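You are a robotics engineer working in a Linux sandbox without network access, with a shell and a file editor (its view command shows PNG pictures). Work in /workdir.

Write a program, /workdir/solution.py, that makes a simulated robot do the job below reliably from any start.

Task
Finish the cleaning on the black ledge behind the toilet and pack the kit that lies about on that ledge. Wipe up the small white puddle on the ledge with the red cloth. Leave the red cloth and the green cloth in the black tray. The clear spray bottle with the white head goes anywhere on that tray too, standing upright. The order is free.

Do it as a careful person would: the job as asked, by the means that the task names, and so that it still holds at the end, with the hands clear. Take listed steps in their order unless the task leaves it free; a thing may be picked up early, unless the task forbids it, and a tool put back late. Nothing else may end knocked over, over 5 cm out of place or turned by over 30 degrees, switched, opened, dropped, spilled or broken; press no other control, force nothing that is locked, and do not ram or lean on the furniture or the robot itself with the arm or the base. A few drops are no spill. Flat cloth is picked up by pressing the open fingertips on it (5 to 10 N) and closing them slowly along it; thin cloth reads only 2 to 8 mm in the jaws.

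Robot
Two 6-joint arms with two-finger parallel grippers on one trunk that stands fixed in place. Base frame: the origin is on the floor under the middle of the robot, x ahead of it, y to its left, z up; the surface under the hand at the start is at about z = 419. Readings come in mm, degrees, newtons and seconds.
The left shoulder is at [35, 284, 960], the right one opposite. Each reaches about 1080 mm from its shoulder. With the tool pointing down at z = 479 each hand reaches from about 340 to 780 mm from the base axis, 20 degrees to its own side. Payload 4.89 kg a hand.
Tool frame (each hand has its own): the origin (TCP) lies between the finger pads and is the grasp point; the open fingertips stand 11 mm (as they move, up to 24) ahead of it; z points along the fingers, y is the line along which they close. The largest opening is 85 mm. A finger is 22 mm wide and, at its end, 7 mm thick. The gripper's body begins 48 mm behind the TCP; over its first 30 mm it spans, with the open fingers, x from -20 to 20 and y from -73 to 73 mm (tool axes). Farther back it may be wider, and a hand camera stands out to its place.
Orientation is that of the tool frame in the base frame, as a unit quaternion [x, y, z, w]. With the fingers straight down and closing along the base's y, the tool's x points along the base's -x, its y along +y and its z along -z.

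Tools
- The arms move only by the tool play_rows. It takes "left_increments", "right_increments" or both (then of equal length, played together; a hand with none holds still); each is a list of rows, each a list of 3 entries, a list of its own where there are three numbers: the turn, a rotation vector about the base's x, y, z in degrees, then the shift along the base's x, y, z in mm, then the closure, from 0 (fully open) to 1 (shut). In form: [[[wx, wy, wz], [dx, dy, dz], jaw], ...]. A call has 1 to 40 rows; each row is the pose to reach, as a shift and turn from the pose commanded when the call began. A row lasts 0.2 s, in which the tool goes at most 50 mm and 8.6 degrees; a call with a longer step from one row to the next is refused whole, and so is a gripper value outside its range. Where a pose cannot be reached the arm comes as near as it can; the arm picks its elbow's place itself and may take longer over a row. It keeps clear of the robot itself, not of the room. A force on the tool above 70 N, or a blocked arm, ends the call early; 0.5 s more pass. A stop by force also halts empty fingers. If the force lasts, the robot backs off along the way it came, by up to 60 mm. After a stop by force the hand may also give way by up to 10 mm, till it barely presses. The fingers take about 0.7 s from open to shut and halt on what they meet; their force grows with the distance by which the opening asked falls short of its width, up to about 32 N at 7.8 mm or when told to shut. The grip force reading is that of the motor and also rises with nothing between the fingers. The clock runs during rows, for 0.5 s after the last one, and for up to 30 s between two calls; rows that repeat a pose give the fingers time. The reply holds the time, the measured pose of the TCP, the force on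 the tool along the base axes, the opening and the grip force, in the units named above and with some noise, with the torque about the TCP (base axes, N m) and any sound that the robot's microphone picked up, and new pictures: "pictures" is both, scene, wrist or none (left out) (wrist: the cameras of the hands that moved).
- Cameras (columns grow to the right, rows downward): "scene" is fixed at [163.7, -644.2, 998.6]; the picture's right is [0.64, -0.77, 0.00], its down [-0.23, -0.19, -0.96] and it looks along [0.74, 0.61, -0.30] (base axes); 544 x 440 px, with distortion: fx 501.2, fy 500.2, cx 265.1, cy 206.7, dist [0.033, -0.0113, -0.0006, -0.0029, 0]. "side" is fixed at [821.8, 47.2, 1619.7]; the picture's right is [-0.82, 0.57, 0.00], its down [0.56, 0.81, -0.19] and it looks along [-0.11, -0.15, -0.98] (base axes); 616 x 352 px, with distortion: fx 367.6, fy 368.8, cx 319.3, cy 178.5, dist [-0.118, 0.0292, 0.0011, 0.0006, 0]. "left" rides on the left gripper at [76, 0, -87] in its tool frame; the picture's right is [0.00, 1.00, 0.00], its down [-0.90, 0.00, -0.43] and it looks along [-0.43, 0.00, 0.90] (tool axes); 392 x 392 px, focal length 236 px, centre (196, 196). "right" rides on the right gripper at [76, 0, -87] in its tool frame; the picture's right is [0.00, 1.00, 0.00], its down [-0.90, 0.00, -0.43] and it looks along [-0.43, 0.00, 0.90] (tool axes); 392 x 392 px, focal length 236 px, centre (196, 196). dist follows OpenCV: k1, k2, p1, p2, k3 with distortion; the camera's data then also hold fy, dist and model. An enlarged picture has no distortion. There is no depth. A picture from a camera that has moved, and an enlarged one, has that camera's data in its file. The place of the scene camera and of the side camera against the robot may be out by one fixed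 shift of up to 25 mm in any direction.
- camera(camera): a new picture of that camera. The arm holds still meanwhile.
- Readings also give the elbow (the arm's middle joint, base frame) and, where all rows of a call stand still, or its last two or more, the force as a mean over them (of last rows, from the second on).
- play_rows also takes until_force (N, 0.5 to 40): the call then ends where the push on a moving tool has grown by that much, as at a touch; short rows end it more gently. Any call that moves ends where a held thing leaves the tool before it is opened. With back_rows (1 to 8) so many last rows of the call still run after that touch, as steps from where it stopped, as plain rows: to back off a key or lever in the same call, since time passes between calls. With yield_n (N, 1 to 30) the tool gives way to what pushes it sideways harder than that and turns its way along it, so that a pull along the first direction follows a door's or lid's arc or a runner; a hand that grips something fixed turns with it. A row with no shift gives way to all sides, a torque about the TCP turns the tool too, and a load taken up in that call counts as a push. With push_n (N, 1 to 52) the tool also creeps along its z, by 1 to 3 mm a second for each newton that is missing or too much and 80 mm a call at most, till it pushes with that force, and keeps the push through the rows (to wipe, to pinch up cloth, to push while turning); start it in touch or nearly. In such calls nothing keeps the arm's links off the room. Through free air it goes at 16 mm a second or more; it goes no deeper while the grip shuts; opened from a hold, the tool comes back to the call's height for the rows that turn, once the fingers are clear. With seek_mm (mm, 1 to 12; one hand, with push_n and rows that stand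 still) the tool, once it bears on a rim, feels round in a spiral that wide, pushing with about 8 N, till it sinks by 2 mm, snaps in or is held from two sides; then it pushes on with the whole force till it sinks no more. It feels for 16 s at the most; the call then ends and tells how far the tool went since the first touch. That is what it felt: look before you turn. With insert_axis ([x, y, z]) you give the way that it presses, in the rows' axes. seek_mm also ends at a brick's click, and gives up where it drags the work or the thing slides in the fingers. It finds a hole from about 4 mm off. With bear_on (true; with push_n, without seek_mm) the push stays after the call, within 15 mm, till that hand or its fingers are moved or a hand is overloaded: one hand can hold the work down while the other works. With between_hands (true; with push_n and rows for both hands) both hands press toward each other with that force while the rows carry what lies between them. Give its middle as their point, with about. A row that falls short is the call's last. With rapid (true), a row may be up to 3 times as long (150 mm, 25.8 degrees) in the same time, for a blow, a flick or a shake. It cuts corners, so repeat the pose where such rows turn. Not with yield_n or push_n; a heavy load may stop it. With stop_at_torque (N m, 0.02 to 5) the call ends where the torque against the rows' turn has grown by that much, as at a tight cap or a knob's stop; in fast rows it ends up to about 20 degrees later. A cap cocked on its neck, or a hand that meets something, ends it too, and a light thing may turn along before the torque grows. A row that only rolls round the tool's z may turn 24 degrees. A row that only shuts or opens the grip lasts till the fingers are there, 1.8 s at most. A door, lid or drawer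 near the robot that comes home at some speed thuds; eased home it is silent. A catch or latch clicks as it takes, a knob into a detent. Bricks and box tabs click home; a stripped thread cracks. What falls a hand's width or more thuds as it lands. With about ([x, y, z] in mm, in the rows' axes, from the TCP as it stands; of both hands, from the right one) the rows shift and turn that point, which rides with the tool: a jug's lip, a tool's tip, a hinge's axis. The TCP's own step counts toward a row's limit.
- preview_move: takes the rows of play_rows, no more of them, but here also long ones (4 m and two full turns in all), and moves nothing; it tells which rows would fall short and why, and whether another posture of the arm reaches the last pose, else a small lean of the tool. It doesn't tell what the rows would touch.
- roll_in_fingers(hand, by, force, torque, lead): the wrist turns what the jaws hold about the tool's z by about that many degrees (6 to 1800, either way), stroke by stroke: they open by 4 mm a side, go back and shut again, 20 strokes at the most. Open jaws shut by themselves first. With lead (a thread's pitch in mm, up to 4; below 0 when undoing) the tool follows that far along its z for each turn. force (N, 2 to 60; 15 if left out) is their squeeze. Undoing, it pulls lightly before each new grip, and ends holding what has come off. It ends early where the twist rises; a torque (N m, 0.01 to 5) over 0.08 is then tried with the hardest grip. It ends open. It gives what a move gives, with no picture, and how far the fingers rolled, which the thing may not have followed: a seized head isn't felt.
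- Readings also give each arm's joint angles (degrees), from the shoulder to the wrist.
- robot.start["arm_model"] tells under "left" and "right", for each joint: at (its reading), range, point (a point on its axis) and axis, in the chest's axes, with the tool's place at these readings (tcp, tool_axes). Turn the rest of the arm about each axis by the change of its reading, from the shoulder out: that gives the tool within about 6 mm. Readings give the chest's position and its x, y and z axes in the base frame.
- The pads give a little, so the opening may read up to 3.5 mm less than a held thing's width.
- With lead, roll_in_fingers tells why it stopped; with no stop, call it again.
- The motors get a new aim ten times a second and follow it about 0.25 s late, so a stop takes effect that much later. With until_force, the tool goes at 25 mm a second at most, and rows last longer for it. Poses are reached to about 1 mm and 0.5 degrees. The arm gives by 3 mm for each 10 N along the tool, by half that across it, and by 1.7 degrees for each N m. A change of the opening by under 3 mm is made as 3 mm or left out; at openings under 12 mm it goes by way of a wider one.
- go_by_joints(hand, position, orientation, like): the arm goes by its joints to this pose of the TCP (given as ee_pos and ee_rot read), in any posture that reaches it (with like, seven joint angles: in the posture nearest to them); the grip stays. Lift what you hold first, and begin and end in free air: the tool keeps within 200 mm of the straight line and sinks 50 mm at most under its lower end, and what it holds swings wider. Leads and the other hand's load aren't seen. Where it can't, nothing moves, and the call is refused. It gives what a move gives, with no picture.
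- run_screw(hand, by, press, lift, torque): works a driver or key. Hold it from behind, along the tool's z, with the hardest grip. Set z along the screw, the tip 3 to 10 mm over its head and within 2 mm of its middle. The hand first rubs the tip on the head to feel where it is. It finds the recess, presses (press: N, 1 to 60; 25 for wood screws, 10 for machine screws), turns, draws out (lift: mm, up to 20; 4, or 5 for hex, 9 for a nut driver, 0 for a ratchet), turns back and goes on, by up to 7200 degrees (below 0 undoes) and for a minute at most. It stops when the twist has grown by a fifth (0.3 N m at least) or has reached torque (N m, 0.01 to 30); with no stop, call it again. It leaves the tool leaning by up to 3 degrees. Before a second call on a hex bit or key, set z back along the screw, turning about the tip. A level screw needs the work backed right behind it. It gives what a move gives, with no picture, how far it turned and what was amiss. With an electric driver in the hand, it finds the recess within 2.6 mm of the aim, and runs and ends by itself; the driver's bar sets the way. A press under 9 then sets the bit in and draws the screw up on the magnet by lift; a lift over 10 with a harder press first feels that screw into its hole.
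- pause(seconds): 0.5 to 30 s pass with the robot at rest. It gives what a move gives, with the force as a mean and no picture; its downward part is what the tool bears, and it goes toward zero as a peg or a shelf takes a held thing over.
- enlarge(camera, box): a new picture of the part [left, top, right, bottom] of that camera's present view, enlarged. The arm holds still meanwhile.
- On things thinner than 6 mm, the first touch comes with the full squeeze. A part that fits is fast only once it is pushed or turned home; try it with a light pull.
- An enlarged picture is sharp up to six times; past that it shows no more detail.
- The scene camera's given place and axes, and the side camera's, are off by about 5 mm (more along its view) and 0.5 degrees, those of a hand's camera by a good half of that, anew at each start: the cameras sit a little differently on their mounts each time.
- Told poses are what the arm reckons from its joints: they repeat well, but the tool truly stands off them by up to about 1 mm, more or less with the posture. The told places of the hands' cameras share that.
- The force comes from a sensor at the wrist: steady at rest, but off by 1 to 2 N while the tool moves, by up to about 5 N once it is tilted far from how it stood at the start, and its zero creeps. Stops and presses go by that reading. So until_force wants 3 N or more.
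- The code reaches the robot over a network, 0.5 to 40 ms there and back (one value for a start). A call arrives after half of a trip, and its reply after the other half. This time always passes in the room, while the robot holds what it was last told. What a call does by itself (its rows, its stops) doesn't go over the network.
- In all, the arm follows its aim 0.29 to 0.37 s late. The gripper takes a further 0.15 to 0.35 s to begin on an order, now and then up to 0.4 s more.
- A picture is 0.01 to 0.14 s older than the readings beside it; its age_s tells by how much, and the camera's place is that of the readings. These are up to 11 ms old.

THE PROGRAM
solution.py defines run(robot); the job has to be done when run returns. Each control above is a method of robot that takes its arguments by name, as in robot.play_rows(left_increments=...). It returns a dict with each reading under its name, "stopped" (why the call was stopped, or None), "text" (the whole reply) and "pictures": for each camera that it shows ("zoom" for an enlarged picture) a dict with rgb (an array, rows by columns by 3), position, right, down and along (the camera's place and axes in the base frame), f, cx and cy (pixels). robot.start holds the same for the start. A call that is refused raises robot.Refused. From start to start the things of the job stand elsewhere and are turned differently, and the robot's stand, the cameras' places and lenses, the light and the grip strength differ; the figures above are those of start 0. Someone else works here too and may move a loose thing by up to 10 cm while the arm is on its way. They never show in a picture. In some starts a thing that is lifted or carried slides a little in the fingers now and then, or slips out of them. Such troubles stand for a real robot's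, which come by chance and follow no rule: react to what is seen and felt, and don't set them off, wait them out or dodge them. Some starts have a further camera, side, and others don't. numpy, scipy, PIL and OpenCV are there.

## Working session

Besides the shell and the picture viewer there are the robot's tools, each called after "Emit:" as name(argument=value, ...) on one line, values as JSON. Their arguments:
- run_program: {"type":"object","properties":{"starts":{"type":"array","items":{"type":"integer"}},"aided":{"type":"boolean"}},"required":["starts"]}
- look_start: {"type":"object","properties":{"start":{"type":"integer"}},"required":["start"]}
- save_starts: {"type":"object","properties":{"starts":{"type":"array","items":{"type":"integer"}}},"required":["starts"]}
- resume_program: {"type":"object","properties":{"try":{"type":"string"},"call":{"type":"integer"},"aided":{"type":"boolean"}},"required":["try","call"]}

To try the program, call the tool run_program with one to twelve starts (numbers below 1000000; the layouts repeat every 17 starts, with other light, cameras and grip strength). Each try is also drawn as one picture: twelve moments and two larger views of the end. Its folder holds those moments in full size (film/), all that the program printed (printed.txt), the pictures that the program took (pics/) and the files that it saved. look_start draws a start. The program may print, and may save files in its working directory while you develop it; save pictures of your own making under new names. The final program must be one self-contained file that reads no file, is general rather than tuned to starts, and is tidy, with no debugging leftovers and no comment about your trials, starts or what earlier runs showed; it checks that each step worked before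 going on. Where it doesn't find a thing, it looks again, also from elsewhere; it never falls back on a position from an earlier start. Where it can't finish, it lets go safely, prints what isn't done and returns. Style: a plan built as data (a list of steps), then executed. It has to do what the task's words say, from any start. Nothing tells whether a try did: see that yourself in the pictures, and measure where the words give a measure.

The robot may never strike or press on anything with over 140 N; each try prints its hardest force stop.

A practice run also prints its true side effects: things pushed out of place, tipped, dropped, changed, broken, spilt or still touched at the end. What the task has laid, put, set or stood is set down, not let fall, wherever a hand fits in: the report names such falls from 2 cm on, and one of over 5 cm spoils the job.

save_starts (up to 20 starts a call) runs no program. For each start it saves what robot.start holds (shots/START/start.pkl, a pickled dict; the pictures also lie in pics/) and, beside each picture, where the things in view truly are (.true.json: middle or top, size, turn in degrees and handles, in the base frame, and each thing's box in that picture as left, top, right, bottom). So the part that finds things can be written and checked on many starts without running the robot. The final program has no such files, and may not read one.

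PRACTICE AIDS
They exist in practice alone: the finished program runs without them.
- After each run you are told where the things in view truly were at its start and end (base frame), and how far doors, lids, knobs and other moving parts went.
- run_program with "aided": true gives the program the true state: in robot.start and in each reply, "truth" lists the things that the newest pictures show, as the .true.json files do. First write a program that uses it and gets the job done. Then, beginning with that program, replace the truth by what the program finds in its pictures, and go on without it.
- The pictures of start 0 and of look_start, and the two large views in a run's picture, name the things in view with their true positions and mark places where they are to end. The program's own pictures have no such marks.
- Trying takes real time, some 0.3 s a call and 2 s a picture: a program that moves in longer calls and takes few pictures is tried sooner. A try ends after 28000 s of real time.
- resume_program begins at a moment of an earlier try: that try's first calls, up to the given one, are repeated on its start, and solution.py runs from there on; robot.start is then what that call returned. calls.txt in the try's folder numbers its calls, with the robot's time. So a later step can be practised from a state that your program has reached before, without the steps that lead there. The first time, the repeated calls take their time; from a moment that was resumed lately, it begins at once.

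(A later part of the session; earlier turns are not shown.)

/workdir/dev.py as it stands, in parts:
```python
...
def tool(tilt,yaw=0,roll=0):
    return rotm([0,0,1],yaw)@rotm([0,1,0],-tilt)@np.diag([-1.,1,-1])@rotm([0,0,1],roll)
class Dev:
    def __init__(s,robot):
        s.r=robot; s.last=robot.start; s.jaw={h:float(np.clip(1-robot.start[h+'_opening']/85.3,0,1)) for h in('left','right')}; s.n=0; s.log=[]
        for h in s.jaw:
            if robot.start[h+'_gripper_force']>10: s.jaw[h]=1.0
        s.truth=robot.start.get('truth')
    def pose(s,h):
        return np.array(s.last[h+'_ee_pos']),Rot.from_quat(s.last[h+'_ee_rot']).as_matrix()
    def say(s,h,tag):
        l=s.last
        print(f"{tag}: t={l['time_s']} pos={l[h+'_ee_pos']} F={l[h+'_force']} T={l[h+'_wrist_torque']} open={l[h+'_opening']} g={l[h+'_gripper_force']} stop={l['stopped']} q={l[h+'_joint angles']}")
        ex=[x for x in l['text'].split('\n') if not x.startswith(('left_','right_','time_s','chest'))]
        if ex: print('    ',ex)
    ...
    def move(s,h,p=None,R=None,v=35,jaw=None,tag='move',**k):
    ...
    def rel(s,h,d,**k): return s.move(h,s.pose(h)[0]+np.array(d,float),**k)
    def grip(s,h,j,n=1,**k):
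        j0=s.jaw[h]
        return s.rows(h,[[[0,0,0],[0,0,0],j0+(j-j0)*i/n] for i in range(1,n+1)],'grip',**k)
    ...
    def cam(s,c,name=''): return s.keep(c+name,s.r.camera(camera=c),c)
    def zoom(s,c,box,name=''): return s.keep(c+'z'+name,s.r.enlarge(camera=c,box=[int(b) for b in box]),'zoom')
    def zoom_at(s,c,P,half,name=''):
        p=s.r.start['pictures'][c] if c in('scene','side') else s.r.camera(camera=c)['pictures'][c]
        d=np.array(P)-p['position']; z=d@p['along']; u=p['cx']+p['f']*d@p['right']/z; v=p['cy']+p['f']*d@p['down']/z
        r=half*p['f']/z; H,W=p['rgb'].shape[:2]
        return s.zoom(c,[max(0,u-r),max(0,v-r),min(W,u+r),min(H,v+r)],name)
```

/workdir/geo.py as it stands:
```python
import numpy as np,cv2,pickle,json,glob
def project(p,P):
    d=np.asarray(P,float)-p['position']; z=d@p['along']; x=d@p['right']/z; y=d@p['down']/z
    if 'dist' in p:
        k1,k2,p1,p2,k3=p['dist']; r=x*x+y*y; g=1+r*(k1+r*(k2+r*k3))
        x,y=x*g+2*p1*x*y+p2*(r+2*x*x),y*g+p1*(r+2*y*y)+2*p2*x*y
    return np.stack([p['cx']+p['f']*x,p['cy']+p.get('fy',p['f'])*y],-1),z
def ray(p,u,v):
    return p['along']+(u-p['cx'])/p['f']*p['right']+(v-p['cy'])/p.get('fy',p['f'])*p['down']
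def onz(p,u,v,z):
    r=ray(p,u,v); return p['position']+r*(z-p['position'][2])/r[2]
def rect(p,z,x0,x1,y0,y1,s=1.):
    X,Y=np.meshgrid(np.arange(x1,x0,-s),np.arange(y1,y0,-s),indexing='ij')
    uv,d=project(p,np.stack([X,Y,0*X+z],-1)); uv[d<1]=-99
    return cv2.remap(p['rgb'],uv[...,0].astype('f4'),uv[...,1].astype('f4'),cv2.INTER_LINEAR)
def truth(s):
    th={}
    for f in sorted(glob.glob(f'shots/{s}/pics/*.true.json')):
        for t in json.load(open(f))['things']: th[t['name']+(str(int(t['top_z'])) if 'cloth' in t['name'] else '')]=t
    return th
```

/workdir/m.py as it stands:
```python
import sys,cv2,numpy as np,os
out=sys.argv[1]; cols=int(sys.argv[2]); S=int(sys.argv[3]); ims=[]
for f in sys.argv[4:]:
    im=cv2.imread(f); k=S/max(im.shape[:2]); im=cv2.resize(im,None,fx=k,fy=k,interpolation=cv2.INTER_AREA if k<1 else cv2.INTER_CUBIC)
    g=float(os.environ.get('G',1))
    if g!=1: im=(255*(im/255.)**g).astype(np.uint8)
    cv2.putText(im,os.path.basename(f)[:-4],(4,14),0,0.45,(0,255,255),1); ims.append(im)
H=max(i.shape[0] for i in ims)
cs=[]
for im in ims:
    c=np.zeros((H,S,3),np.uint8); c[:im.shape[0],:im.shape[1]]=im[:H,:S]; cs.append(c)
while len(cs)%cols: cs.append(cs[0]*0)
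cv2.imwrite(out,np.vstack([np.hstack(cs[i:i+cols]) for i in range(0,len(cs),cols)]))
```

View /workdir/v/a.png

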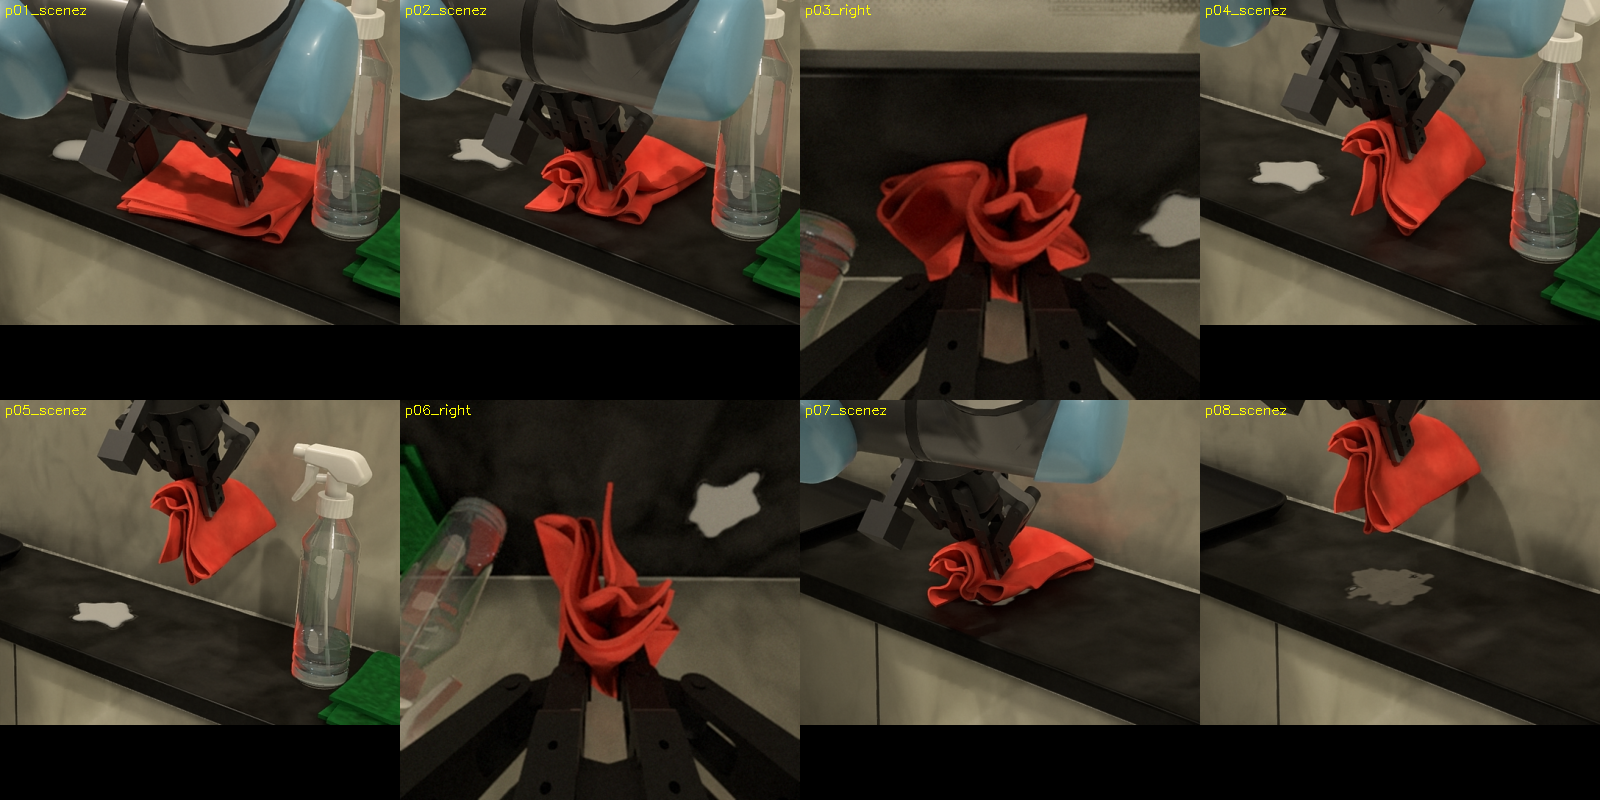

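```bash
cd /workdir; grep -v "joints allow" runs/003_start0/printed.txt | cut -c1-220; cat runs/003_start0/calls.txt; ls -l --time-style=full-iso runs/003_start0/pics/*.png runs/003_start0/film.png runs/003_start0/solution.py | awk '{print $7,$9}'; top -bn1 | head -12
```

```text
move: t=2.3 pos=[780.1, -222.1, 720.6] F=[-1.6, 0.4, 0.9] T=[-0.1, -0.22, -0.05] open=85.3 g=0.0 stop=None q=[6.0, 51.1, 0.0, 95.9, 171.8, 92.9, 5.5]
move: t=3.5 pos=[844.2, -221.9, 639.3] F=[-1.3, 1.1, 0.5] T=[-0.17, -0.19, -0.06] open=85.3 g=0.0 stop=None q=[5.4, 65.0, 0.0, 80.5, 170.3, 92.7, 5.0]
touch: t=5.9 pos=[845.6, -221.3, 607.5] F=[-1.0, 1.4, 3.4] T=[-0.25, -0.12, -0.05] open=85.7 g=0.2 stop=stopped in row 9 (right hand): the force on the tool changed by as much as was asked; the commanded pose now lies on
grip: t=9.4 pos=[846.4, -222.2, 619.7] F=[-0.9, -0.1, 7.9] T=[-0.22, -0.1, -0.06] open=11.1 g=31.3 stop=None q=[5.4, 67.4, 0.0, 79.1, 171.6, 92.5, 4.5]
grip: t=10.5 pos=[846.4, -222.2, 619.7] F=[-1.0, 0.0, 7.7] T=[-0.24, -0.12, -0.06] open=11.1 g=31.6 stop=None q=[5.4, 67.4, 0.0, 79.1, 171.6, 92.5, 4.5]
move: t=12.2 pos=[844.8, -221.7, 665.4] F=[0.2, 1.0, 0.1] T=[-0.13, 0.01, -0.05] open=10.7 g=31.5 stop=None q=[5.3, 62.1, 0.0, 81.6, 168.5, 92.3, 4.5]
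move: t=14.1 pos=[844.5, -221.8, 745.1] F=[-1.2, 0.9, 0.6] T=[-0.1, -0.15, -0.05] open=10.7 g=31.2 stop=None q=[5.3, 53.7, 0.0, 83.8, 162.2, 92.3, 4.5]
[{'name': 'cleaning cloth', 'centre': [863.0, -223.0, 716.0], 'corners': [[930.0, -255.0, 695.0], [881.0, -169.0, 705.0], [789.0, -220.0, 692.0], [812.0, -257.0, 684.0]], 'top_z': 759.0, 'own_corners': [[789.0, -220.0, 6
move: t=16.0 pos=[850.2, -110.0, 730.5] F=[-0.7, 0.8, 0.6] T=[-0.09, -0.08, -0.06] open=10.7 g=31.4 stop=None q=[14.0, 59.3, 0.0, 74.0, 157.8, 95.8, 12.5]
touch: t=21.5 pos=[851.3, -110.1, 621.7] F=[-1.0, 0.8, 3.2] T=[-0.13, -0.08, -0.03] open=10.7 g=31.4 stop=stopped in row 25 (right hand): the force on the tool changed by as much as was asked; the commanded pose now lies
[{'name': 'cleaning cloth', 'centre': [869.0, -115.0, 603.0], 'corners': [[931.0, -160.0, 591.0], [891.0, -55.0, 599.0], [800.0, -97.0, 592.0], [815.0, -154.0, 606.0]], 'top_z': 636.0, 'own_corners': [[797.0, -105.0, 591
move: t=23.6 pos=[850.5, -110.0, 720.7] F=[-1.1, 1.3, -0.3] T=[-0.17, -0.19, -0.07] open=10.7 g=31.6 stop=None q=[14.0, 60.3, 0.0, 73.7, 158.5, 95.7, 12.5]
1 2.3 s play_rows
2 3.5 s play_rows
3 5.9 s play_rows
4 5.9 s enlarge
5 9.4 s play_rows
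6 10.5 s play_rows
7 10.5 s enlarge
8 10.5 s camera
9 12.2 s play_rows
10 12.2 s enlarge
11 14.1 s play_rows
12 14.1 s enlarge
13 14.2 s camera
14 16.0 s play_rows
15 21.5 s play_rows
16 21.5 s enlarge
17 23.6 s play_rows
18 23.6 s enlarge
00:00:00.000000000 runs/003_start0/film.png
00:00:00.000000000 runs/003_start0/pics/000_left.png
00:00:00.000000000 runs/003_start0/pics/000_right.png
00:00:00.000000000 runs/003_start0/pics/000_scene.png
00:00:00.000000000 runs/003_start0/pics/000_side.png
00:00:00.000000000 runs/003_start0/pics/005_zoom.png
00:00:00.000000000 runs/003_start0/pics/008_zoom.png
00:00:00.000000000 runs/003_start0/pics/009_right.png
00:00:00.000000000 runs/003_start0/pics/012_zoom.png
00:00:00.000000000 runs/003_start0/pics/014_zoom.png
00:00:00.000000000 runs/003_start0/pics/015_right.png
00:00:00.000000000 runs/003_start0/pics/019_zoom.png
00:00:00.000000000 runs/003_start0/pics/021_zoom.png
14:07:14.332925017 runs/003_start0/solution.py
top - 14:10:55 up 23 min,  0 users,  load average: 0.04, 0.04, 0.00
Tasks: 81 total, 1 running, 80 sleep, 0 d-sleep, 0 stopped, 0 zombie
%Cpu(s):  2.4 us,  0.0 sy,  0.0 ni, 95.2 id,  0.0 wa,  0.0 hi,  0.0 si,  2.4 st 
MiB Mem :   3984.7 total,   3705.8 free,    277.9 used,    215.6 buff/cache     
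MiB Swap:      0.0 total,      0.0 free,      0.0 used.   3706.8 avail Mem 

  PID USER      PR  NI    VIRT    RES    SHR S  %CPU  %MEM     TIME+ COMMAND
 1241 agent     20   0    8484   5596   3340 R   4.9   0.1   0:00.01 top
    1 root      10 -10   64548  12656  10036 S   0.0   0.3   0:05.14 process_a+
    2 root      20   0       0      0      0 S   0.0   0.0   0:00.00 kthreadd
    3 root      20   0       0      0      0 S   0.0   0.0   0:00.00 pool_work+
    4 root       0 -20       0      0      0 I   0.0   0.0   0:00.00 kworker/R+
```

```bash
cd /workdir; sed -i "s/print(f\"{tag}: t=/print(f\"[{time.time()-s.t0:.0f}] {tag}: t=/; s/s.r=robot; s.last/s.t0=time.time(); s.r=robot; s.last/; s/'time_s','chest'))/'time_s','chest','right joints','left joints','stopped in'))/; s/ q={l\[h+'_joint angles'\]}//; s/stop={l\['stopped'\]}/stop={str(l['stopped'])[:90]}/" dev.py
python3 - <<'E'
s=open('/workdir/dev.py').read()
s=s.replace("    def zoom_at(s,c,P,half,name=''):\n        p=s.r.start['pictures'][c] if c in('scene','side') else s.r.camera(camera=c)['pictures'][c]",
"    def tr(s,key):\n        for t in s.truth or []:\n            if key in t['name']: print('   TRUTH',{k:v for k,v in t.items() if k not in('own_corners','box')})\n    def zoom_at(s,c,P,half,name=''):\n        if c not in s.cams or c in('left','right'): s.cams[c]=s.r.camera(camera=c)['pictures'][c]\n        p=s.cams[c]")
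s=s.replace("s.truth=robot.start.get('truth')","s.truth=robot.start.get('truth'); s.cams=dict(robot.start.get('pictures') or {})")
open('/workdir/dev.py','w').write(s)
E
cat > e3.py <<'E'
def run(robot):
    d=Dev(robot); h='right'
    pts=[(0,30),(0,0),(0,-30),(0,0),(0,30),(0,0),(0,-30),(0,0)]
    rows=[]; a=np.zeros(2)
    for b in pts:
        for i in (1,2,3): rows.append([[0,0,0],list(a+(np.array(b)-a)*i/3)+[0],1.0])
        a=np.array(b,float)
    d.rows(h,rows,'wipe',push_n=6,insert_axis=[0,0,-1])
    d.rel(h,[0,0,90],v=25)
    d.zoom_at('scene',[860,-130,620],110); d.tr('cloth')
    d.move(h,[850,-20,710],v=25); d.cam(h)
    d.move(h,[850,-20,640],v=25)
    d.rel(h,[0,0,-30],v=5,until_force=4,tag='touch')
    d.grip(h,0.5,n=3)
    d.zoom_at('scene',[860,-50,620],110)
    d.rel(h,[-30,0,90],v=20)
    d.zoom_at('scene',[860,-50,620],110); d.tr('cloth')
    d.move(h,[720,-335,760],tool(60),jaw=0)
    d.move(h,[800,-335,730])
    d.move(h,[870,-335,690],v=20)
    d.cam(h); d.zoom_at('side',[870,-335,700],150)
    d.grip(h,1.0,n=5)
    d.rel(h,[0,0,30],v=10); d.cam(h); d.tr('spray')
    d.rel(h,[0,0,-40],v=4,until_force=4,tag='touch')
    d.grip(h,0,n=4)
    d.move(h,[780,-335,742],v=20);d.cam(h); d.tr('spray')
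E
cat dev.py e3.py > solution.py
```

```text
(no output)
```

Emit:
resume_program(try="003_start0", call=15, aided=true)

```text
start 0: the program ran to its end; ended at 54 s after 25 calls; force stops 0; side effects: none; picture: runs/004_start0/film.png
truly, at the start (base frame, mm): cleaning cloth middle [860.0, -241.0, 595.0], its own corners [[787.0, -190.0, 591.0], [786.0, -201.0, 591.0], [786.0, -199.0, 595.0], [792.0, -190.0, 596.0]], 27% lying open; tray middle [835.0, 182.0, 597.0], turned -95.0 degrees; cleaning cloth middle [864.0, -463.0, 598.0], its own corners [[809.0, -363.0, 591.0], [807.0, -379.0, 596.0], [792.0, -377.0, 599.0], [817.0, -367.0, 605.0]], 28% lying open; plain spray bottle middle [870.0, -335.0, 671.0], turned -90.0 degrees; plain spray head middle [870.0, -329.0, 695.0], turned -90.0 degrees; plain spray trigger middle [870.0, -310.0, 763.0], turned to -0.0 degrees (shut 0.0, open 22.0); flush button middle [885.0, -240.0, 998.0], slid to -0.0 (shut 0.0, open 12.0)
truly, at the end (base frame, mm): cleaning cloth middle [868.0, -27.0, 604.0], its own corners [[795.0, -15.0, 591.0], [807.0, 10.0, 603.0], [804.0, 11.0, 607.0], [808.0, 15.0, 603.0]], 21% lying open; tray middle [835.0, 182.0, 597.0], turned -95.0 degrees; cleaning cloth middle [864.0, -463.0, 598.0], its own corners [[809.0, -363.0, 591.0], [807.0, -379.0, 596.0], [792.0, -377.0, 599.0], [817.0, -367.0, 605.0]], 28% lying open; plain spray bottle middle [871.0, -336.0, 671.0], turned -90.0 degrees; plain spray head middle [871.0, -330.0, 695.0], turned -90.0 degrees; plain spray trigger middle [871.0, -311.0, 763.0], turned to -0.0 degrees (shut 0.0, open 22.0); flush button middle [885.0, -240.0, 998.0], slid to -0.0 (shut 0.0, open 12.0); toilet lid middle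 [500.0, -227.0, 412.0], turned to -0.0 degrees (shut 0.0, open 99.0)
truly, parts that move: plain spray trigger turns from 0 (shut) to 22 (open) degrees: -0 at the start, -0 to -0 on the way, -0 at the end; flush button slides from 0 (shut) to 12 (open) mm: -0 at the start, -0 to -0 on the way, -0 at the end; toilet lid turns from 0 (shut) to 99 (open) degrees: -0 at the start, -0 to -0 on the way, -0 at the end; toilet seat turns from 0 (shut) to 97 (open) degrees: -0 at the start, -0 to -0 on the way, -0 at the end; hand spray trigger turns from 0 (shut) to 10 (open) degrees: -0 at the start, -0 to -0 on the way, -0 at the end; angle valve knob turns from 0 (shut) to 90 (open) degrees: 90 at the start, 90 to 90 on the way, 90 at the end
name': 'cleaning cloth', 'centre': [868.0, -27.0, 604.0], 'corners': [[936.0, -71.0, 600.0], [895.0, 40.0, 595.0], [804.0, 11.0, 607.0], [820.0, -89.0, 608.0]], 'top_z': 631.0, 'lies_open': 0.21}
   TRUTH {'name': 'cleaning cloth', 'centre': [864.0, -463.0, 598.0], 'corners': [[923.0, -556.0, 594.0], [924.0, -366.0, 591.0], [792.0, -377.0, 599.0], [804.0, -557.0, 609.0]], 'top_z': 618.0, 'lies_open': 0.28}
[129] move: t=39.1 pos=[720.0, -334.5, 759.8] F=[-1.8, 1.9, 1.5] T=[-0.19, -0.01, -0.22] open=84.8 g=0.1 stop=None
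[130] move: t=40.4 pos=[800.3, -335.5, 729.8] F=[-2.4, 2.0, 1.9] T=[-0.2, -0.02, -0.22] open=84.8 g=0.1 stop=None
[131] move: t=42.0 pos=[870.5, -334.9, 689.9] F=[-2.9, 1.6, 1.7] T=[-0.19, -0.07, -0.18] open=84.8 g=0.0 stop=None
[137] grip: t=45.2 pos=[870.2, -334.9, 690.1] F=[-3.2, 1.2, 1.8] T=[-0.18, -0.08, -0.14] open=44.7 g=31.3 stop=None
[140] move: t=47.4 pos=[870.3, -334.9, 720.2] F=[-1.5, 1.7, 1.2] T=[-0.19, 0.11, -0.19] open=44.7 g=31.0 stop=None
   TRUTH {'name': 'plain spray bottle', 'centre': [870.0, -335.0, 701.0], 'size': [48.0, 47.0, 164.0], 'yaw': -90.0, 'tilt': 0, 'foot_top_z': [619.0, 783.0]}
   TRUTH {'name': 'plain spray trigger', 'centre': [870.0, -309.0, 793.0], 'handles': [[870.0, -304.0, 785.0]], 'moves': 'turns', 'axis': [-1.0, 0.0, 0.0], 'pivot': [870.0, -313.0, 810.0], 'now': -0.0, 'shut_open': [0.0, 22.0]}
   TRUTH {'name': 'plain spray head', 'centre': [870.0, -329.0, 725.0], 'size': [64.0, 28.0, 197.0], 'yaw': -90.0, 'tilt': 0, 'foot_top_z': [626.0, 824.0]}
[146] touch: t=49.9 pos=[870.6, -335.5, 690.2] F=[-1.2, 1.2, 2.5] T=[-0.16, 0.0, -0.15] open=44.7 g=31.5 stop=stopped in row 10 (right hand): the force on the tool changed by as much as was asked; the
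[150] grip: t=51.9 pos=[870.5, -335.5, 690.1] F=[-1.9, 1.4, 1.4] T=[-0.16, -0.01, -0.14] open=84.8 g=0.1 stop=None
[152] move: t=53.8 pos=[779.9, -334.4, 742.3] F=[-2.2, 1.9, 1.6] T=[-0.17, -0.02, -0.22] open=84.8 g=0.0 stop=None
   TRUTH {'name': 'plain spray bottle', 'centre': [871.0, -336.0, 671.0], 'size': [48.0, 47.0, 164.0], 'yaw': -90.0, 'tilt': 0, 'foot_top_z': [589.0, 753.0]}
   TRUTH {'name': 'plain spray head', 'centre': [871.0, -330.0, 695.0], 'size': [64.0, 28.0, 197.0], 'yaw': -90.0, 'tilt': 0, 'foot_top_z': [597.0, 794.0]}
   TRUTH {'name': 'plain spray trigger', 'centre': [871.0, -311.0, 763.0], 'handles': [[871.0, -305.0, 755.0]], 'moves': 'turns', 'axis': [-1.0, 0.0, 0.0], 'pivot': [871.0, -315.0, 780.0], 'now': -0.0, 'shut_open': [0.0, 22.0]}
```

```bash
cd /workdir; R=$(ls -d runs/* | tail -1); cut -c1-250 $R/printed.txt; python3 m.py v/a.png 4 400 $R/p*.png
```

```text
[51] wipe: t=26.9 pos=[851.0, -110.9, 620.4] F=[-0.3, -1.2, 5.2] T=[-0.1, -0.08, -0.02] open=10.7 g=31.4 stop=None
[65] move: t=28.4 pos=[850.6, -110.0, 707.8] F=[-0.8, 0.7, -0.6] T=[-0.11, -0.16, -0.04] open=10.7 g=31.0 stop=None
   TRUTH {'name': 'cleaning cloth', 'centre': [869.0, -110.0, 678.0], 'corners': [[936.0, -140.0, 655.0], [924.0, -88.0, 691.0], [811.0, -86.0, 695.0], [819.0, -142.0, 644.0]], 'top_z': 722.0, 'lies_open': 0.13}
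   TRUTH {'name': 'cleaning cloth', 'centre': [864.0, -463.0, 598.0], 'corners': [[923.0, -556.0, 594.0], [924.0, -366.0, 591.0], [792.0, -377.0, 599.0], [804.0, -557.0, 609.0]], 'top_z': 618.0, 'lies_open': 0.28}
[80] move: t=29.9 pos=[849.7, -20.3, 710.2] F=[-1.0, 0.2, 0.4] T=[-0.04, -0.14, 0.0] open=10.7 g=31.4 stop=None
[89] move: t=31.2 pos=[850.0, -19.8, 640.3] F=[-0.7, 1.2, 0.2] T=[-0.15, -0.13, -0.06] open=10.7 g=32.0 stop=None
[103] touch: t=32.9 pos=[850.5, -19.4, 623.3] F=[-1.1, 1.2, 2.9] T=[-0.15, -0.05, -0.06] open=10.7 g=31.0 stop=stopped in row 6 (right hand): the force on the tool changed by as much as was asked; the 
[118] grip: t=34.8 pos=[850.3, -19.3, 622.8] F=[-0.8, 1.1, 0.8] T=[-0.15, -0.12, -0.04] open=42.8 g=0.1 stop=None
[126] move: t=36.5 pos=[819.6, -19.7, 713.2] F=[-1.2, -0.2, 0.5] T=[0.01, -0.15, 0.03] open=42.8 g=0.0 stop=None
   TRUTH {'name': 'cleaning cloth', 'centre': [868.0, -27.0, 604.0], 'corners': [[936.0, -71.0, 600.0], [895.0, 40.0, 595.0], [804.0, 11.0, 607.0], [820.0, -89.0, 608.0]], 'top_z': 631.0, 'lies_open': 0.21}
   TRUTH {'name': 'cleaning cloth', 'centre': [864.0, -463.0, 598.0], 'corners': [[923.0, -556.0, 594.0], [924.0, -366.0, 591.0], [792.0, -377.0, 599.0], [804.0, -557.0, 609.0]], 'top_z': 618.0, 'lies_open': 0.28}
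[129] move: t=39.1 pos=[720.0, -334.5, 759.8] F=[-1.8, 1.9, 1.5] T=[-0.19, -0.01, -0.22] open=84.8 g=0.1 stop=None
[130] move: t=40.4 pos=[800.3, -335.5, 729.8] F=[-2.4, 2.0, 1.9] T=[-0.2, -0.02, -0.22] open=84.8 g=0.1 stop=None
[131] move: t=42.0 pos=[870.5, -334.9, 689.9] F=[-2.9, 1.6, 1.7] T=[-0.19, -0.07, -0.18] open=84.8 g=0.0 stop=None
[137] grip: t=45.2 pos=[870.2, -334.9, 690.1] F=[-3.2, 1.2, 1.8] T=[-0.18, -0.08, -0.14] open=44.7 g=31.3 stop=None
[140] move: t=47.4 pos=[870.3, -334.9, 720.2] F=[-1.5, 1.7, 1.2] T=[-0.19, 0.11, -0.19] open=44.7 g=31.0 stop=None
   TRUTH {'name': 'plain spray bottle', 'centre': [870.0, -335.0, 701.0], 'size': [48.0, 47.0, 164.0], 'yaw': -90.0, 'tilt': 0, 'foot_top_z': [619.0, 783.0]}
   TRUTH {'name': 'plain spray trigger', 'centre': [870.0, -309.0, 793.0], 'handles': [[870.0, -304.0, 785.0]], 'moves': 'turns', 'axis': [-1.0, 0.0, 0.0], 'pivot': [870.0, -313.0, 810.0], 'now': -0.0, 'shut_open': [0.0, 22.0]}
   TRUTH {'name': 'plain spray head', 'centre': [870.0, -329.0, 725.0], 'size': [64.0, 28.0, 197.0], 'yaw': -90.0, 'tilt': 0, 'foot_top_z': [626.0, 824.0]}
[146] touch: t=49.9 pos=[870.6, -335.5, 690.2] F=[-1.2, 1.2, 2.5] T=[-0.16, 0.0, -0.15] open=44.7 g=31.5 stop=stopped in row 10 (right hand): the force on the tool changed by as much as was asked; the
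[150] grip: t=51.9 pos=[870.5, -335.5, 690.1] F=[-1.9, 1.4, 1.4] T=[-0.16, -0.01, -0.14] open=84.8 g=0.1 stop=None
[152] move: t=53.8 pos=[779.9, -334.4, 742.3] F=[-2.2, 1.9, 1.6] T=[-0.17, -0.02, -0.22] open=84.8 g=0.0 stop=None
   TRUTH {'name': 'plain spray bottle', 'centre': [871.0, -336.0, 671.0], 'size': [48.0, 47.0, 164.0], 'yaw': -90.0, 'tilt': 0, 'foot_top_z': [589.0, 753.0]}
   TRUTH {'name': 'plain spray head', 'centre': [871.0, -330.0, 695.0], 'size': [64.0, 28.0, 197.0], 'yaw': -90.0, 'tilt': 0, 'foot_top_z': [597.0, 794.0]}
   TRUTH {'name': 'plain spray trigger', 'centre': [871.0, -311.0, 763.0], 'handles': [[871.0, -305.0, 755.0]], 'moves': 'turns', 'axis': [-1.0, 0.0, 0.0], 'pivot': [871.0, -315.0, 780.0], 'now': -0.0, 'shut_open': [0.0, 22.0]}
```

View /workdir/v/a.png

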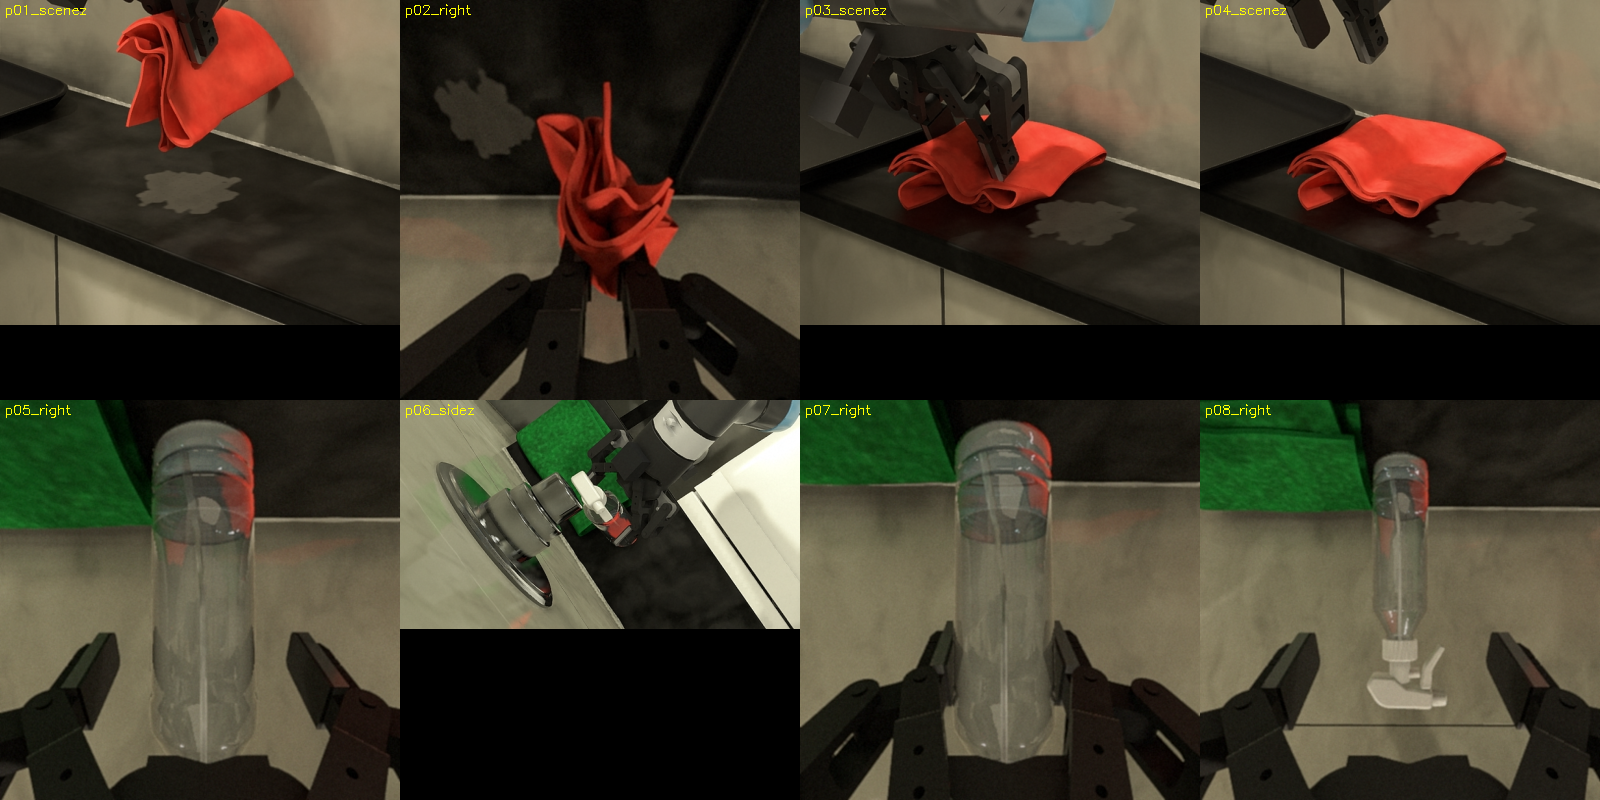

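```bash
cd /workdir; cat > t2.py <<'E'
from geo import *
import sys
ims=[]
for f in sys.argv[1:]:
    p,_=pickle.load(open(f,'rb'))
    im=rect(p,589,780,930,-190,-30,0.4)
    print(f,im[170:200,180:220].reshape(-1,3).mean(0).round(1),im[30:60,180:220].reshape(-1,3).mean(0).round(1))
    ims.append(np.clip(im[:,:,::-1]*2.5,0,255).astype(np.uint8))
while len(ims)%4: ims.append(ims[0]*0)
cv2.imwrite('v/a.png',np.vstack([np.hstack(ims[i:i+4]) for i in range(0,len(ims),4)]))
E
python3 t2.py runs/003_start0/p05*.pkl runs/003_start0/p08*.pkl runs/004_start0/p01*.pkl runs/004_start0/p04*.pkl; cat runs/004_start0/calls.txt | tr '\n' ';'
```

```text
runs/003_start0/p05_scenez.pkl [124.7 118.7 104.5] [58.7 54.4 44.2]
runs/003_start0/p08_scenez.pkl [87.6 79.7 64.3] [45.8 41.2 31.5]
runs/004_start0/p01_scenez.pkl [82.4 75.1 60. ] [49.  44.1 33.8]
runs/004_start0/p04_scenez.pkl [56.5 48.9 38.3] [43.1 38.2 28.9]
1 2.3 s play_rows;2 3.5 s play_rows;3 5.9 s play_rows;4 5.9 s enlarge;5 9.4 s play_rows;6 10.5 s play_rows;7 10.5 s enlarge;8 10.5 s camera;9 12.2 s play_rows;10 12.2 s enlarge;11 14.1 s play_rows;12 14.1 s enlarge;13 14.2 s camera;14 16.0 s play_rows;15 21.5 s play_rows;16 26.9 s play_rows;17 28.4 s play_rows;18 28.4 s camera;19 28.5 s enlarge;20 29.9 s play_rows;21 30.0 s camera;22 31.2 s play_rows;23 32.9 s play_rows;24 34.8 s play_rows;25 34.8 s enlarge;26 36.5 s play_rows;27 36.5 s enlarge;28 39.1 s play_rows;29 40.4 s play_rows;30 42.0 s play_rows;31 42.1 s camera;32 42.1 s camera;33 42.1 s enlarge;34 45.2 s play_rows;35 47.4 s play_rows;36 47.4 s camera;37 49.9 s play_rows;38 51.9 s play_rows;39 53.8 s play_rows;40 53.8 s camera;
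```

View /workdir/v/a.png

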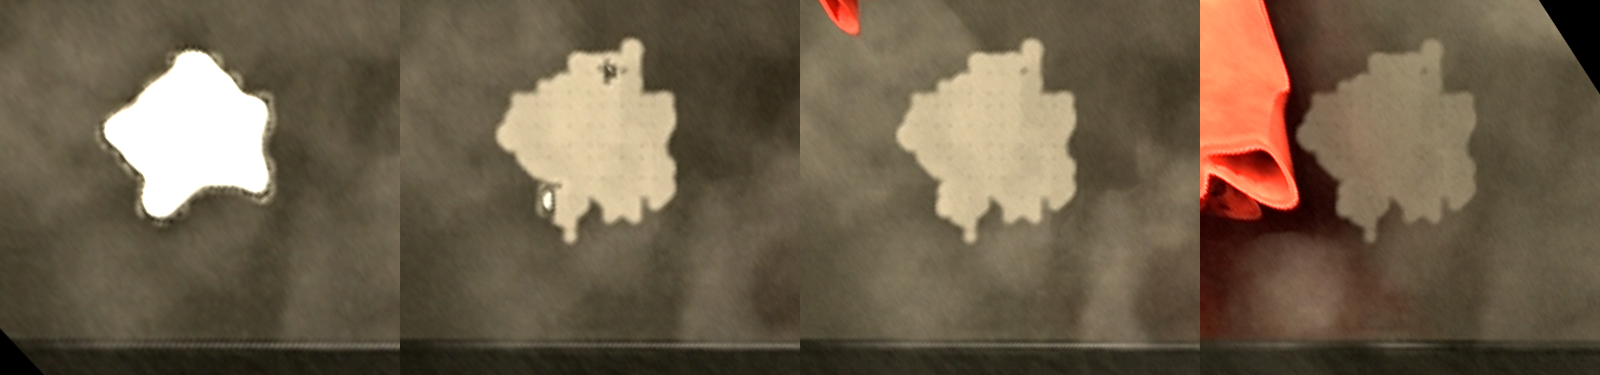

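View /workdir/runs/004_start0/film.png

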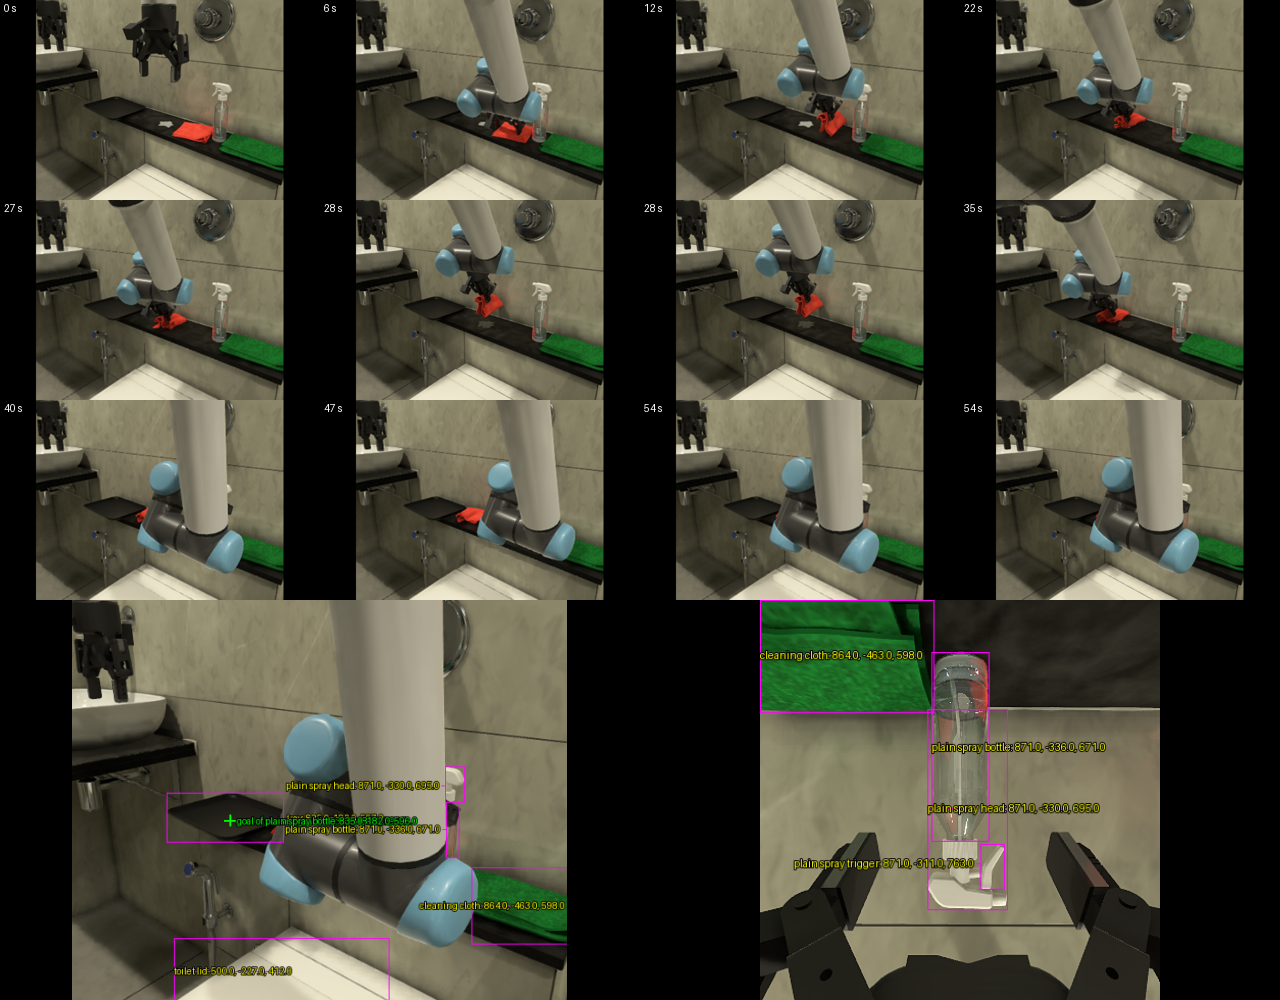

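```bash
cd /workdir; cat > e4.py <<'E'
def run(robot):
    d=Dev(robot); h='right'
    d.move(h,[740,-335,760]); d.move(h,[760,-465,740],tool(30)); d.zoom_at('side',[860,-110,589],90,'mark')
    def pinch(p):
        d.move(h,[p[0],p[1],640],jaw=0)
        d.rel(h,[0,0,-50],v=5,until_force=6,tag='touch')
        d.grip(h,1.0,n=10,push_n=8,insert_axis=[0,0,-1])
        d.rel(h,[0,0,120],v=20)
        d.cam(h); d.zoom_at('scene',[860,-440,670],130); d.tr('cloth')
    def look():
        d.move(h,[730,-465,790]); d.cam(h); d.zoom_at('side',[860,-463,600],130);d.tr('cloth')
    pinch([850,-465])
    d.move(h,[845,-465,630],v=15)
    d.grip(h,0.45,n=3)
    d.rel(h,[-30,0,80],v=20); look()
    pinch([845,-465])
    p,R=d.pose(h)
    d.move(h,[845,-490,690],v=15)
    d.move(h,[845,-425,630],v=12)
    d.grip(h,0.45,n=3)
    d.rel(h,[-30,0,80],v=20); look()
    d.zoom_at('side',[860,-110,589],90,'mark')
E
cat dev.py e4.py > solution.py
```

```text
(no output)
```

Emit:
resume_program(try="004_start0", call=40, aided=true)

```text
start 0: the program ran to its end; ended at 93 s after 31 calls; force stops 0; side effects: none; picture: runs/005_start0/film.png
truly, at the start (base frame, mm): cleaning cloth middle [860.0, -241.0, 595.0], its own corners [[787.0, -190.0, 591.0], [786.0, -201.0, 591.0], [786.0, -199.0, 595.0], [792.0, -190.0, 596.0]], 27% lying open; tray middle [835.0, 182.0, 597.0], turned -95.0 degrees; cleaning cloth middle [864.0, -463.0, 598.0], its own corners [[809.0, -363.0, 591.0], [807.0, -379.0, 596.0], [792.0, -377.0, 599.0], [817.0, -367.0, 605.0]], 28% lying open; plain spray bottle middle [870.0, -335.0, 671.0], turned -90.0 degrees; plain spray head middle [870.0, -329.0, 695.0], turned -90.0 degrees; plain spray trigger middle [870.0, -310.0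, 763.0], turned to -0.0 degrees (shut 0.0, open 22.0); flush button middle [885.0, -240.0, 998.0], slid to -0.0 (shut 0.0, open 12.0)
truly, at the end (base frame, mm): cleaning cloth middle [868.0, -27.0, 604.0], its own corners [[795.0, -15.0, 591.0], [807.0, 10.0, 603.0], [804.0, 11.0, 607.0], [808.0, 15.0, 603.0]], 21% lying open; tray middle [835.0, 182.0, 597.0], turned -95.0 degrees; cleaning cloth middle [867.0, -432.0, 612.0], its own corners [[795.0, -437.0, 591.0], [799.0, -431.0, 599.0], [785.0, -416.0, 610.0], [804.0, -405.0, 600.0]], 17% lying open; plain spray bottle middle [870.0, -335.0, 671.0], turned -90.0 degrees; plain spray head middle [870.0, -329.0, 695.0], turned -90.0 degrees; plain spray trigger middle [870.0, -310.0, 763.0], turned to -0.0 degrees (shut 0.0, open 22.0); flush button middle [885.0, -240.0, 998.0], slid to -0.0 (shut 0.0, open 12.0); funnel middle [865.0, -835.0, 844.0], turned -90.0 degrees
truly, parts that move: plain spray trigger turns from 0 (shut) to 22 (open) degrees: -0 at the start, -0 to -0 on the way, -0 at the end; flush button slides from 0 (shut) to 12 (open) mm: -0 at the start, -0 to -0 on the way, -0 at the end; hand spray trigger turns from 0 (shut) to 10 (open) degrees: -0 at the start, -0 to -0 on the way, -0 at the end; angle valve knob turns from 0 (shut) to 90 (open) degrees: 90 at the start, 90 to 90 on the way, 90 at the end; toilet lid turns from 0 (shut) to 99 (open) degrees: -0 at the start, -0 to -0 on the way, -0 at the end; toilet seat turns from 0 (shut) to 97 (open) degrees: -0 at the start, -0 to -0 on the way, -0 at the end
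e
[143] move: t=73.0 pos=[730.0, -464.2, 790.4] F=[-0.8, 0.2, 0.4] T=[-0.06, -0.1, 0.0] open=46.4 g=0.0 stop=None
   TRUTH {'name': 'cleaning cloth', 'centre': [868.0, -27.0, 604.0], 'corners': [[936.0, -71.0, 600.0], [895.0, 40.0, 595.0], [804.0, 11.0, 607.0], [820.0, -89.0, 608.0]], 'top_z': 631.0, 'lies_open': 0.21}
   TRUTH {'name': 'cleaning cloth', 'centre': [861.0, -464.0, 604.0], 'corners': [[909.0, -555.0, 594.0], [909.0, -370.0, 600.0], [783.0, -405.0, 600.0], [793.0, -527.0, 613.0]], 'top_z': 647.0, 'lies_open': 0.24}
[145] move: t=75.0 pos=[845.0, -465.4, 640.9] F=[-1.5, 0.4, 0.8] T=[-0.1, -0.19, -0.03] open=85.3 g=0.0 stop=None
[154] touch: t=77.1 pos=[845.7, -465.4, 613.3] F=[-1.7, 1.1, 4.4] T=[-0.11, -0.03, -0.04] open=85.3 g=0.1 stop=stopped in row 8 (right hand): the force on the tool changed by as much as was asked; the 
[212] grip: t=82.6 pos=[846.0, -465.1, 623.8] F=[-0.9, 0.4, 8.2] T=[-0.14, -0.11, -0.02] open=16.8 g=29.3 stop=None
[239] move: t=84.5 pos=[845.4, -465.2, 739.6] F=[-1.6, 0.7, 0.6] T=[-0.16, -0.14, 0.0] open=16.8 g=29.1 stop=None
   TRUTH {'name': 'cleaning cloth', 'centre': [868.0, -27.0, 604.0], 'corners': [[936.0, -71.0, 600.0], [895.0, 40.0, 595.0], [804.0, 11.0, 607.0], [820.0, -89.0, 608.0]], 'top_z': 631.0, 'lies_open': 0.21}
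   TRUTH {'name': 'cleaning cloth', 'centre': [867.0, -465.0, 711.0], 'corners': [[929.0, -480.0, 713.0], [884.0, -405.0, 665.0], [791.0, -441.0, 702.0], [804.0, -497.0, 710.0]], 'top_z': 776.0, 'lies_open': 0.12}
[262] move: t=86.0 pos=[845.4, -490.2, 689.9] F=[-1.6, 1.0, 0.6] T=[-0.17, -0.14, -0.01] open=16.8 g=28.6 stop=None
[295] move: t=88.2 pos=[844.7, -425.1, 630.6] F=[-0.8, -0.5, 2.5] T=[-0.07, -0.15, 0.07] open=16.8 g=29.0 stop=None
[314] grip: t=89.9 pos=[844.4, -424.9, 630.1] F=[-2.1, 1.1, 0.7] T=[-0.17, -0.24, -0.05] open=46.8 g=0.1 stop=None
[323] move: t=91.5 pos=[814.6, -424.6, 709.8] F=[-1.2, 0.9, 0.8] T=[-0.14, -0.12, -0.06] open=46.8 g=0.0 stop=None
[324] move: t=93.0 pos=[729.6, -465.1, 789.9] F=[-0.9, 0.9, 1.0] T=[-0.14, -0.08, -0.04] open=46.8 g=0.1 stop=None
   TRUTH {'name': 'cleaning cloth', 'centre': [868.0, -27.0, 604.0], 'corners': [[936.0, -71.0, 600.0], [895.0, 40.0, 595.0], [804.0, 11.0, 607.0], [820.0, -89.0, 608.0]], 'top_z': 631.0, 'lies_open': 0.21}
   TRUTH {'name': 'cleaning cloth', 'centre': [867.0, -432.0, 612.0], 'corners': [[933.0, -415.0, 603.0], [865.0, -359.0, 604.0], [797.0, -466.0, 613.0], [903.0, -511.0, 594.0]], 'top_z': 672.0, 'lies_open': 0.17}
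```

```bash
cd /workdir; R=$(ls -d runs/* | tail -1); grep -v "868.0, -27" $R/printed.txt | cut -c1-230 ; python3 m.py v/a.png 5 320 $R/p*.png
```

```text
[1] move: t=53.8 pos=[739.9, -335.4, 760.5] F=[-1.4, 1.5, 0.9] T=[-0.14, -0.05, -0.16] open=84.8 g=0.1 stop=None
[3] move: t=55.6 pos=[760.0, -465.2, 740.0] F=[-1.2, 1.2, 0.7] T=[-0.18, -0.12, -0.1] open=84.8 g=0.1 stop=None
[5] move: t=57.1 pos=[850.4, -464.1, 640.0] F=[-1.7, 0.8, 0.9] T=[-0.14, -0.21, -0.07] open=84.8 g=0.1 stop=None
[13] touch: t=59.2 pos=[850.6, -464.6, 613.7] F=[-1.2, 0.6, 3.3] T=[-0.09, -0.03, -0.02] open=85.3 g=0.3 stop=stopped in row 8 (right hand): the force on the tool changed by as much as was asked; the 
[67] grip: t=64.1 pos=[851.0, -464.5, 623.5] F=[-2.6, 1.3, 9.1] T=[-0.11, -0.14, -0.12] open=15.5 g=31.1 stop=None
[94] move: t=65.9 pos=[849.9, -464.5, 739.9] F=[-0.9, 0.9, -0.1] T=[-0.1, -0.14, -0.06] open=15.5 g=30.1 stop=None
   TRUTH {'name': 'cleaning cloth', 'centre': [868.0, -464.0, 699.0], 'corners': [[918.0, -512.0, 666.0], [904.0, -401.0, 660.0], [792.0, -437.0, 678.0], [803.0, -505.0, 690.0]], 'top_z': 757.0, 'lies_open': 0.12}
[124] move: t=68.3 pos=[845.0, -464.8, 630.1] F=[-1.6, 1.3, 1.9] T=[-0.18, -0.16, -0.09] open=15.5 g=29.9 stop=None
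[138] grip: t=70.0 pos=[844.8, -464.8, 630.0] F=[-1.4, 0.8, 1.5] T=[-0.14, -0.12, -0.05] open=46.4 g=0.1 stop=None
[142] move: t=71.6 pos=[815.0, -465.6, 709.1] F=[-0.8, -0.1, 0.9] T=[-0.02, -0.08, 0.02] open=46.4 g=0.1 stop=None
[143] move: t=73.0 pos=[730.0, -464.2, 790.4] F=[-0.8, 0.2, 0.4] T=[-0.06, -0.1, 0.0] open=46.4 g=0.0 stop=None
   TRUTH {'name': 'cleaning cloth', 'centre': [861.0, -464.0, 604.0], 'corners': [[909.0, -555.0, 594.0], [909.0, -370.0, 600.0], [783.0, -405.0, 600.0], [793.0, -527.0, 613.0]], 'top_z': 647.0, 'lies_open': 0.24}
[145] move: t=75.0 pos=[845.0, -465.4, 640.9] F=[-1.5, 0.4, 0.8] T=[-0.1, -0.19, -0.03] open=85.3 g=0.0 stop=None
[154] touch: t=77.1 pos=[845.7, -465.4, 613.3] F=[-1.7, 1.1, 4.4] T=[-0.11, -0.03, -0.04] open=85.3 g=0.1 stop=stopped in row 8 (right hand): the force on the tool changed by as much as was asked; the 
[212] grip: t=82.6 pos=[846.0, -465.1, 623.8] F=[-0.9, 0.4, 8.2] T=[-0.14, -0.11, -0.02] open=16.8 g=29.3 stop=None
[239] move: t=84.5 pos=[845.4, -465.2, 739.6] F=[-1.6, 0.7, 0.6] T=[-0.16, -0.14, 0.0] open=16.8 g=29.1 stop=None
   TRUTH {'name': 'cleaning cloth', 'centre': [867.0, -465.0, 711.0], 'corners': [[929.0, -480.0, 713.0], [884.0, -405.0, 665.0], [791.0, -441.0, 702.0], [804.0, -497.0, 710.0]], 'top_z': 776.0, 'lies_open': 0.12}
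[262] move: t=86.0 pos=[845.4, -490.2, 689.9] F=[-1.6, 1.0, 0.6] T=[-0.17, -0.14, -0.01] open=16.8 g=28.6 stop=None
[295] move: t=88.2 pos=[844.7, -425.1, 630.6] F=[-0.8, -0.5, 2.5] T=[-0.07, -0.15, 0.07] open=16.8 g=29.0 stop=None
[314] grip: t=89.9 pos=[844.4, -424.9, 630.1] F=[-2.1, 1.1, 0.7] T=[-0.17, -0.24, -0.05] open=46.8 g=0.1 stop=None
[323] move: t=91.5 pos=[814.6, -424.6, 709.8] F=[-1.2, 0.9, 0.8] T=[-0.14, -0.12, -0.06] open=46.8 g=0.0 stop=None
[324] move: t=93.0 pos=[729.6, -465.1, 789.9] F=[-0.9, 0.9, 1.0] T=[-0.14, -0.08, -0.04] open=46.8 g=0.1 stop=None
   TRUTH {'name': 'cleaning cloth', 'centre': [867.0, -432.0, 612.0], 'corners': [[933.0, -415.0, 603.0], [865.0, -359.0, 604.0], [797.0, -466.0, 613.0], [903.0, -511.0, 594.0]], 'top_z': 672.0, 'lies_open': 0.17}
```

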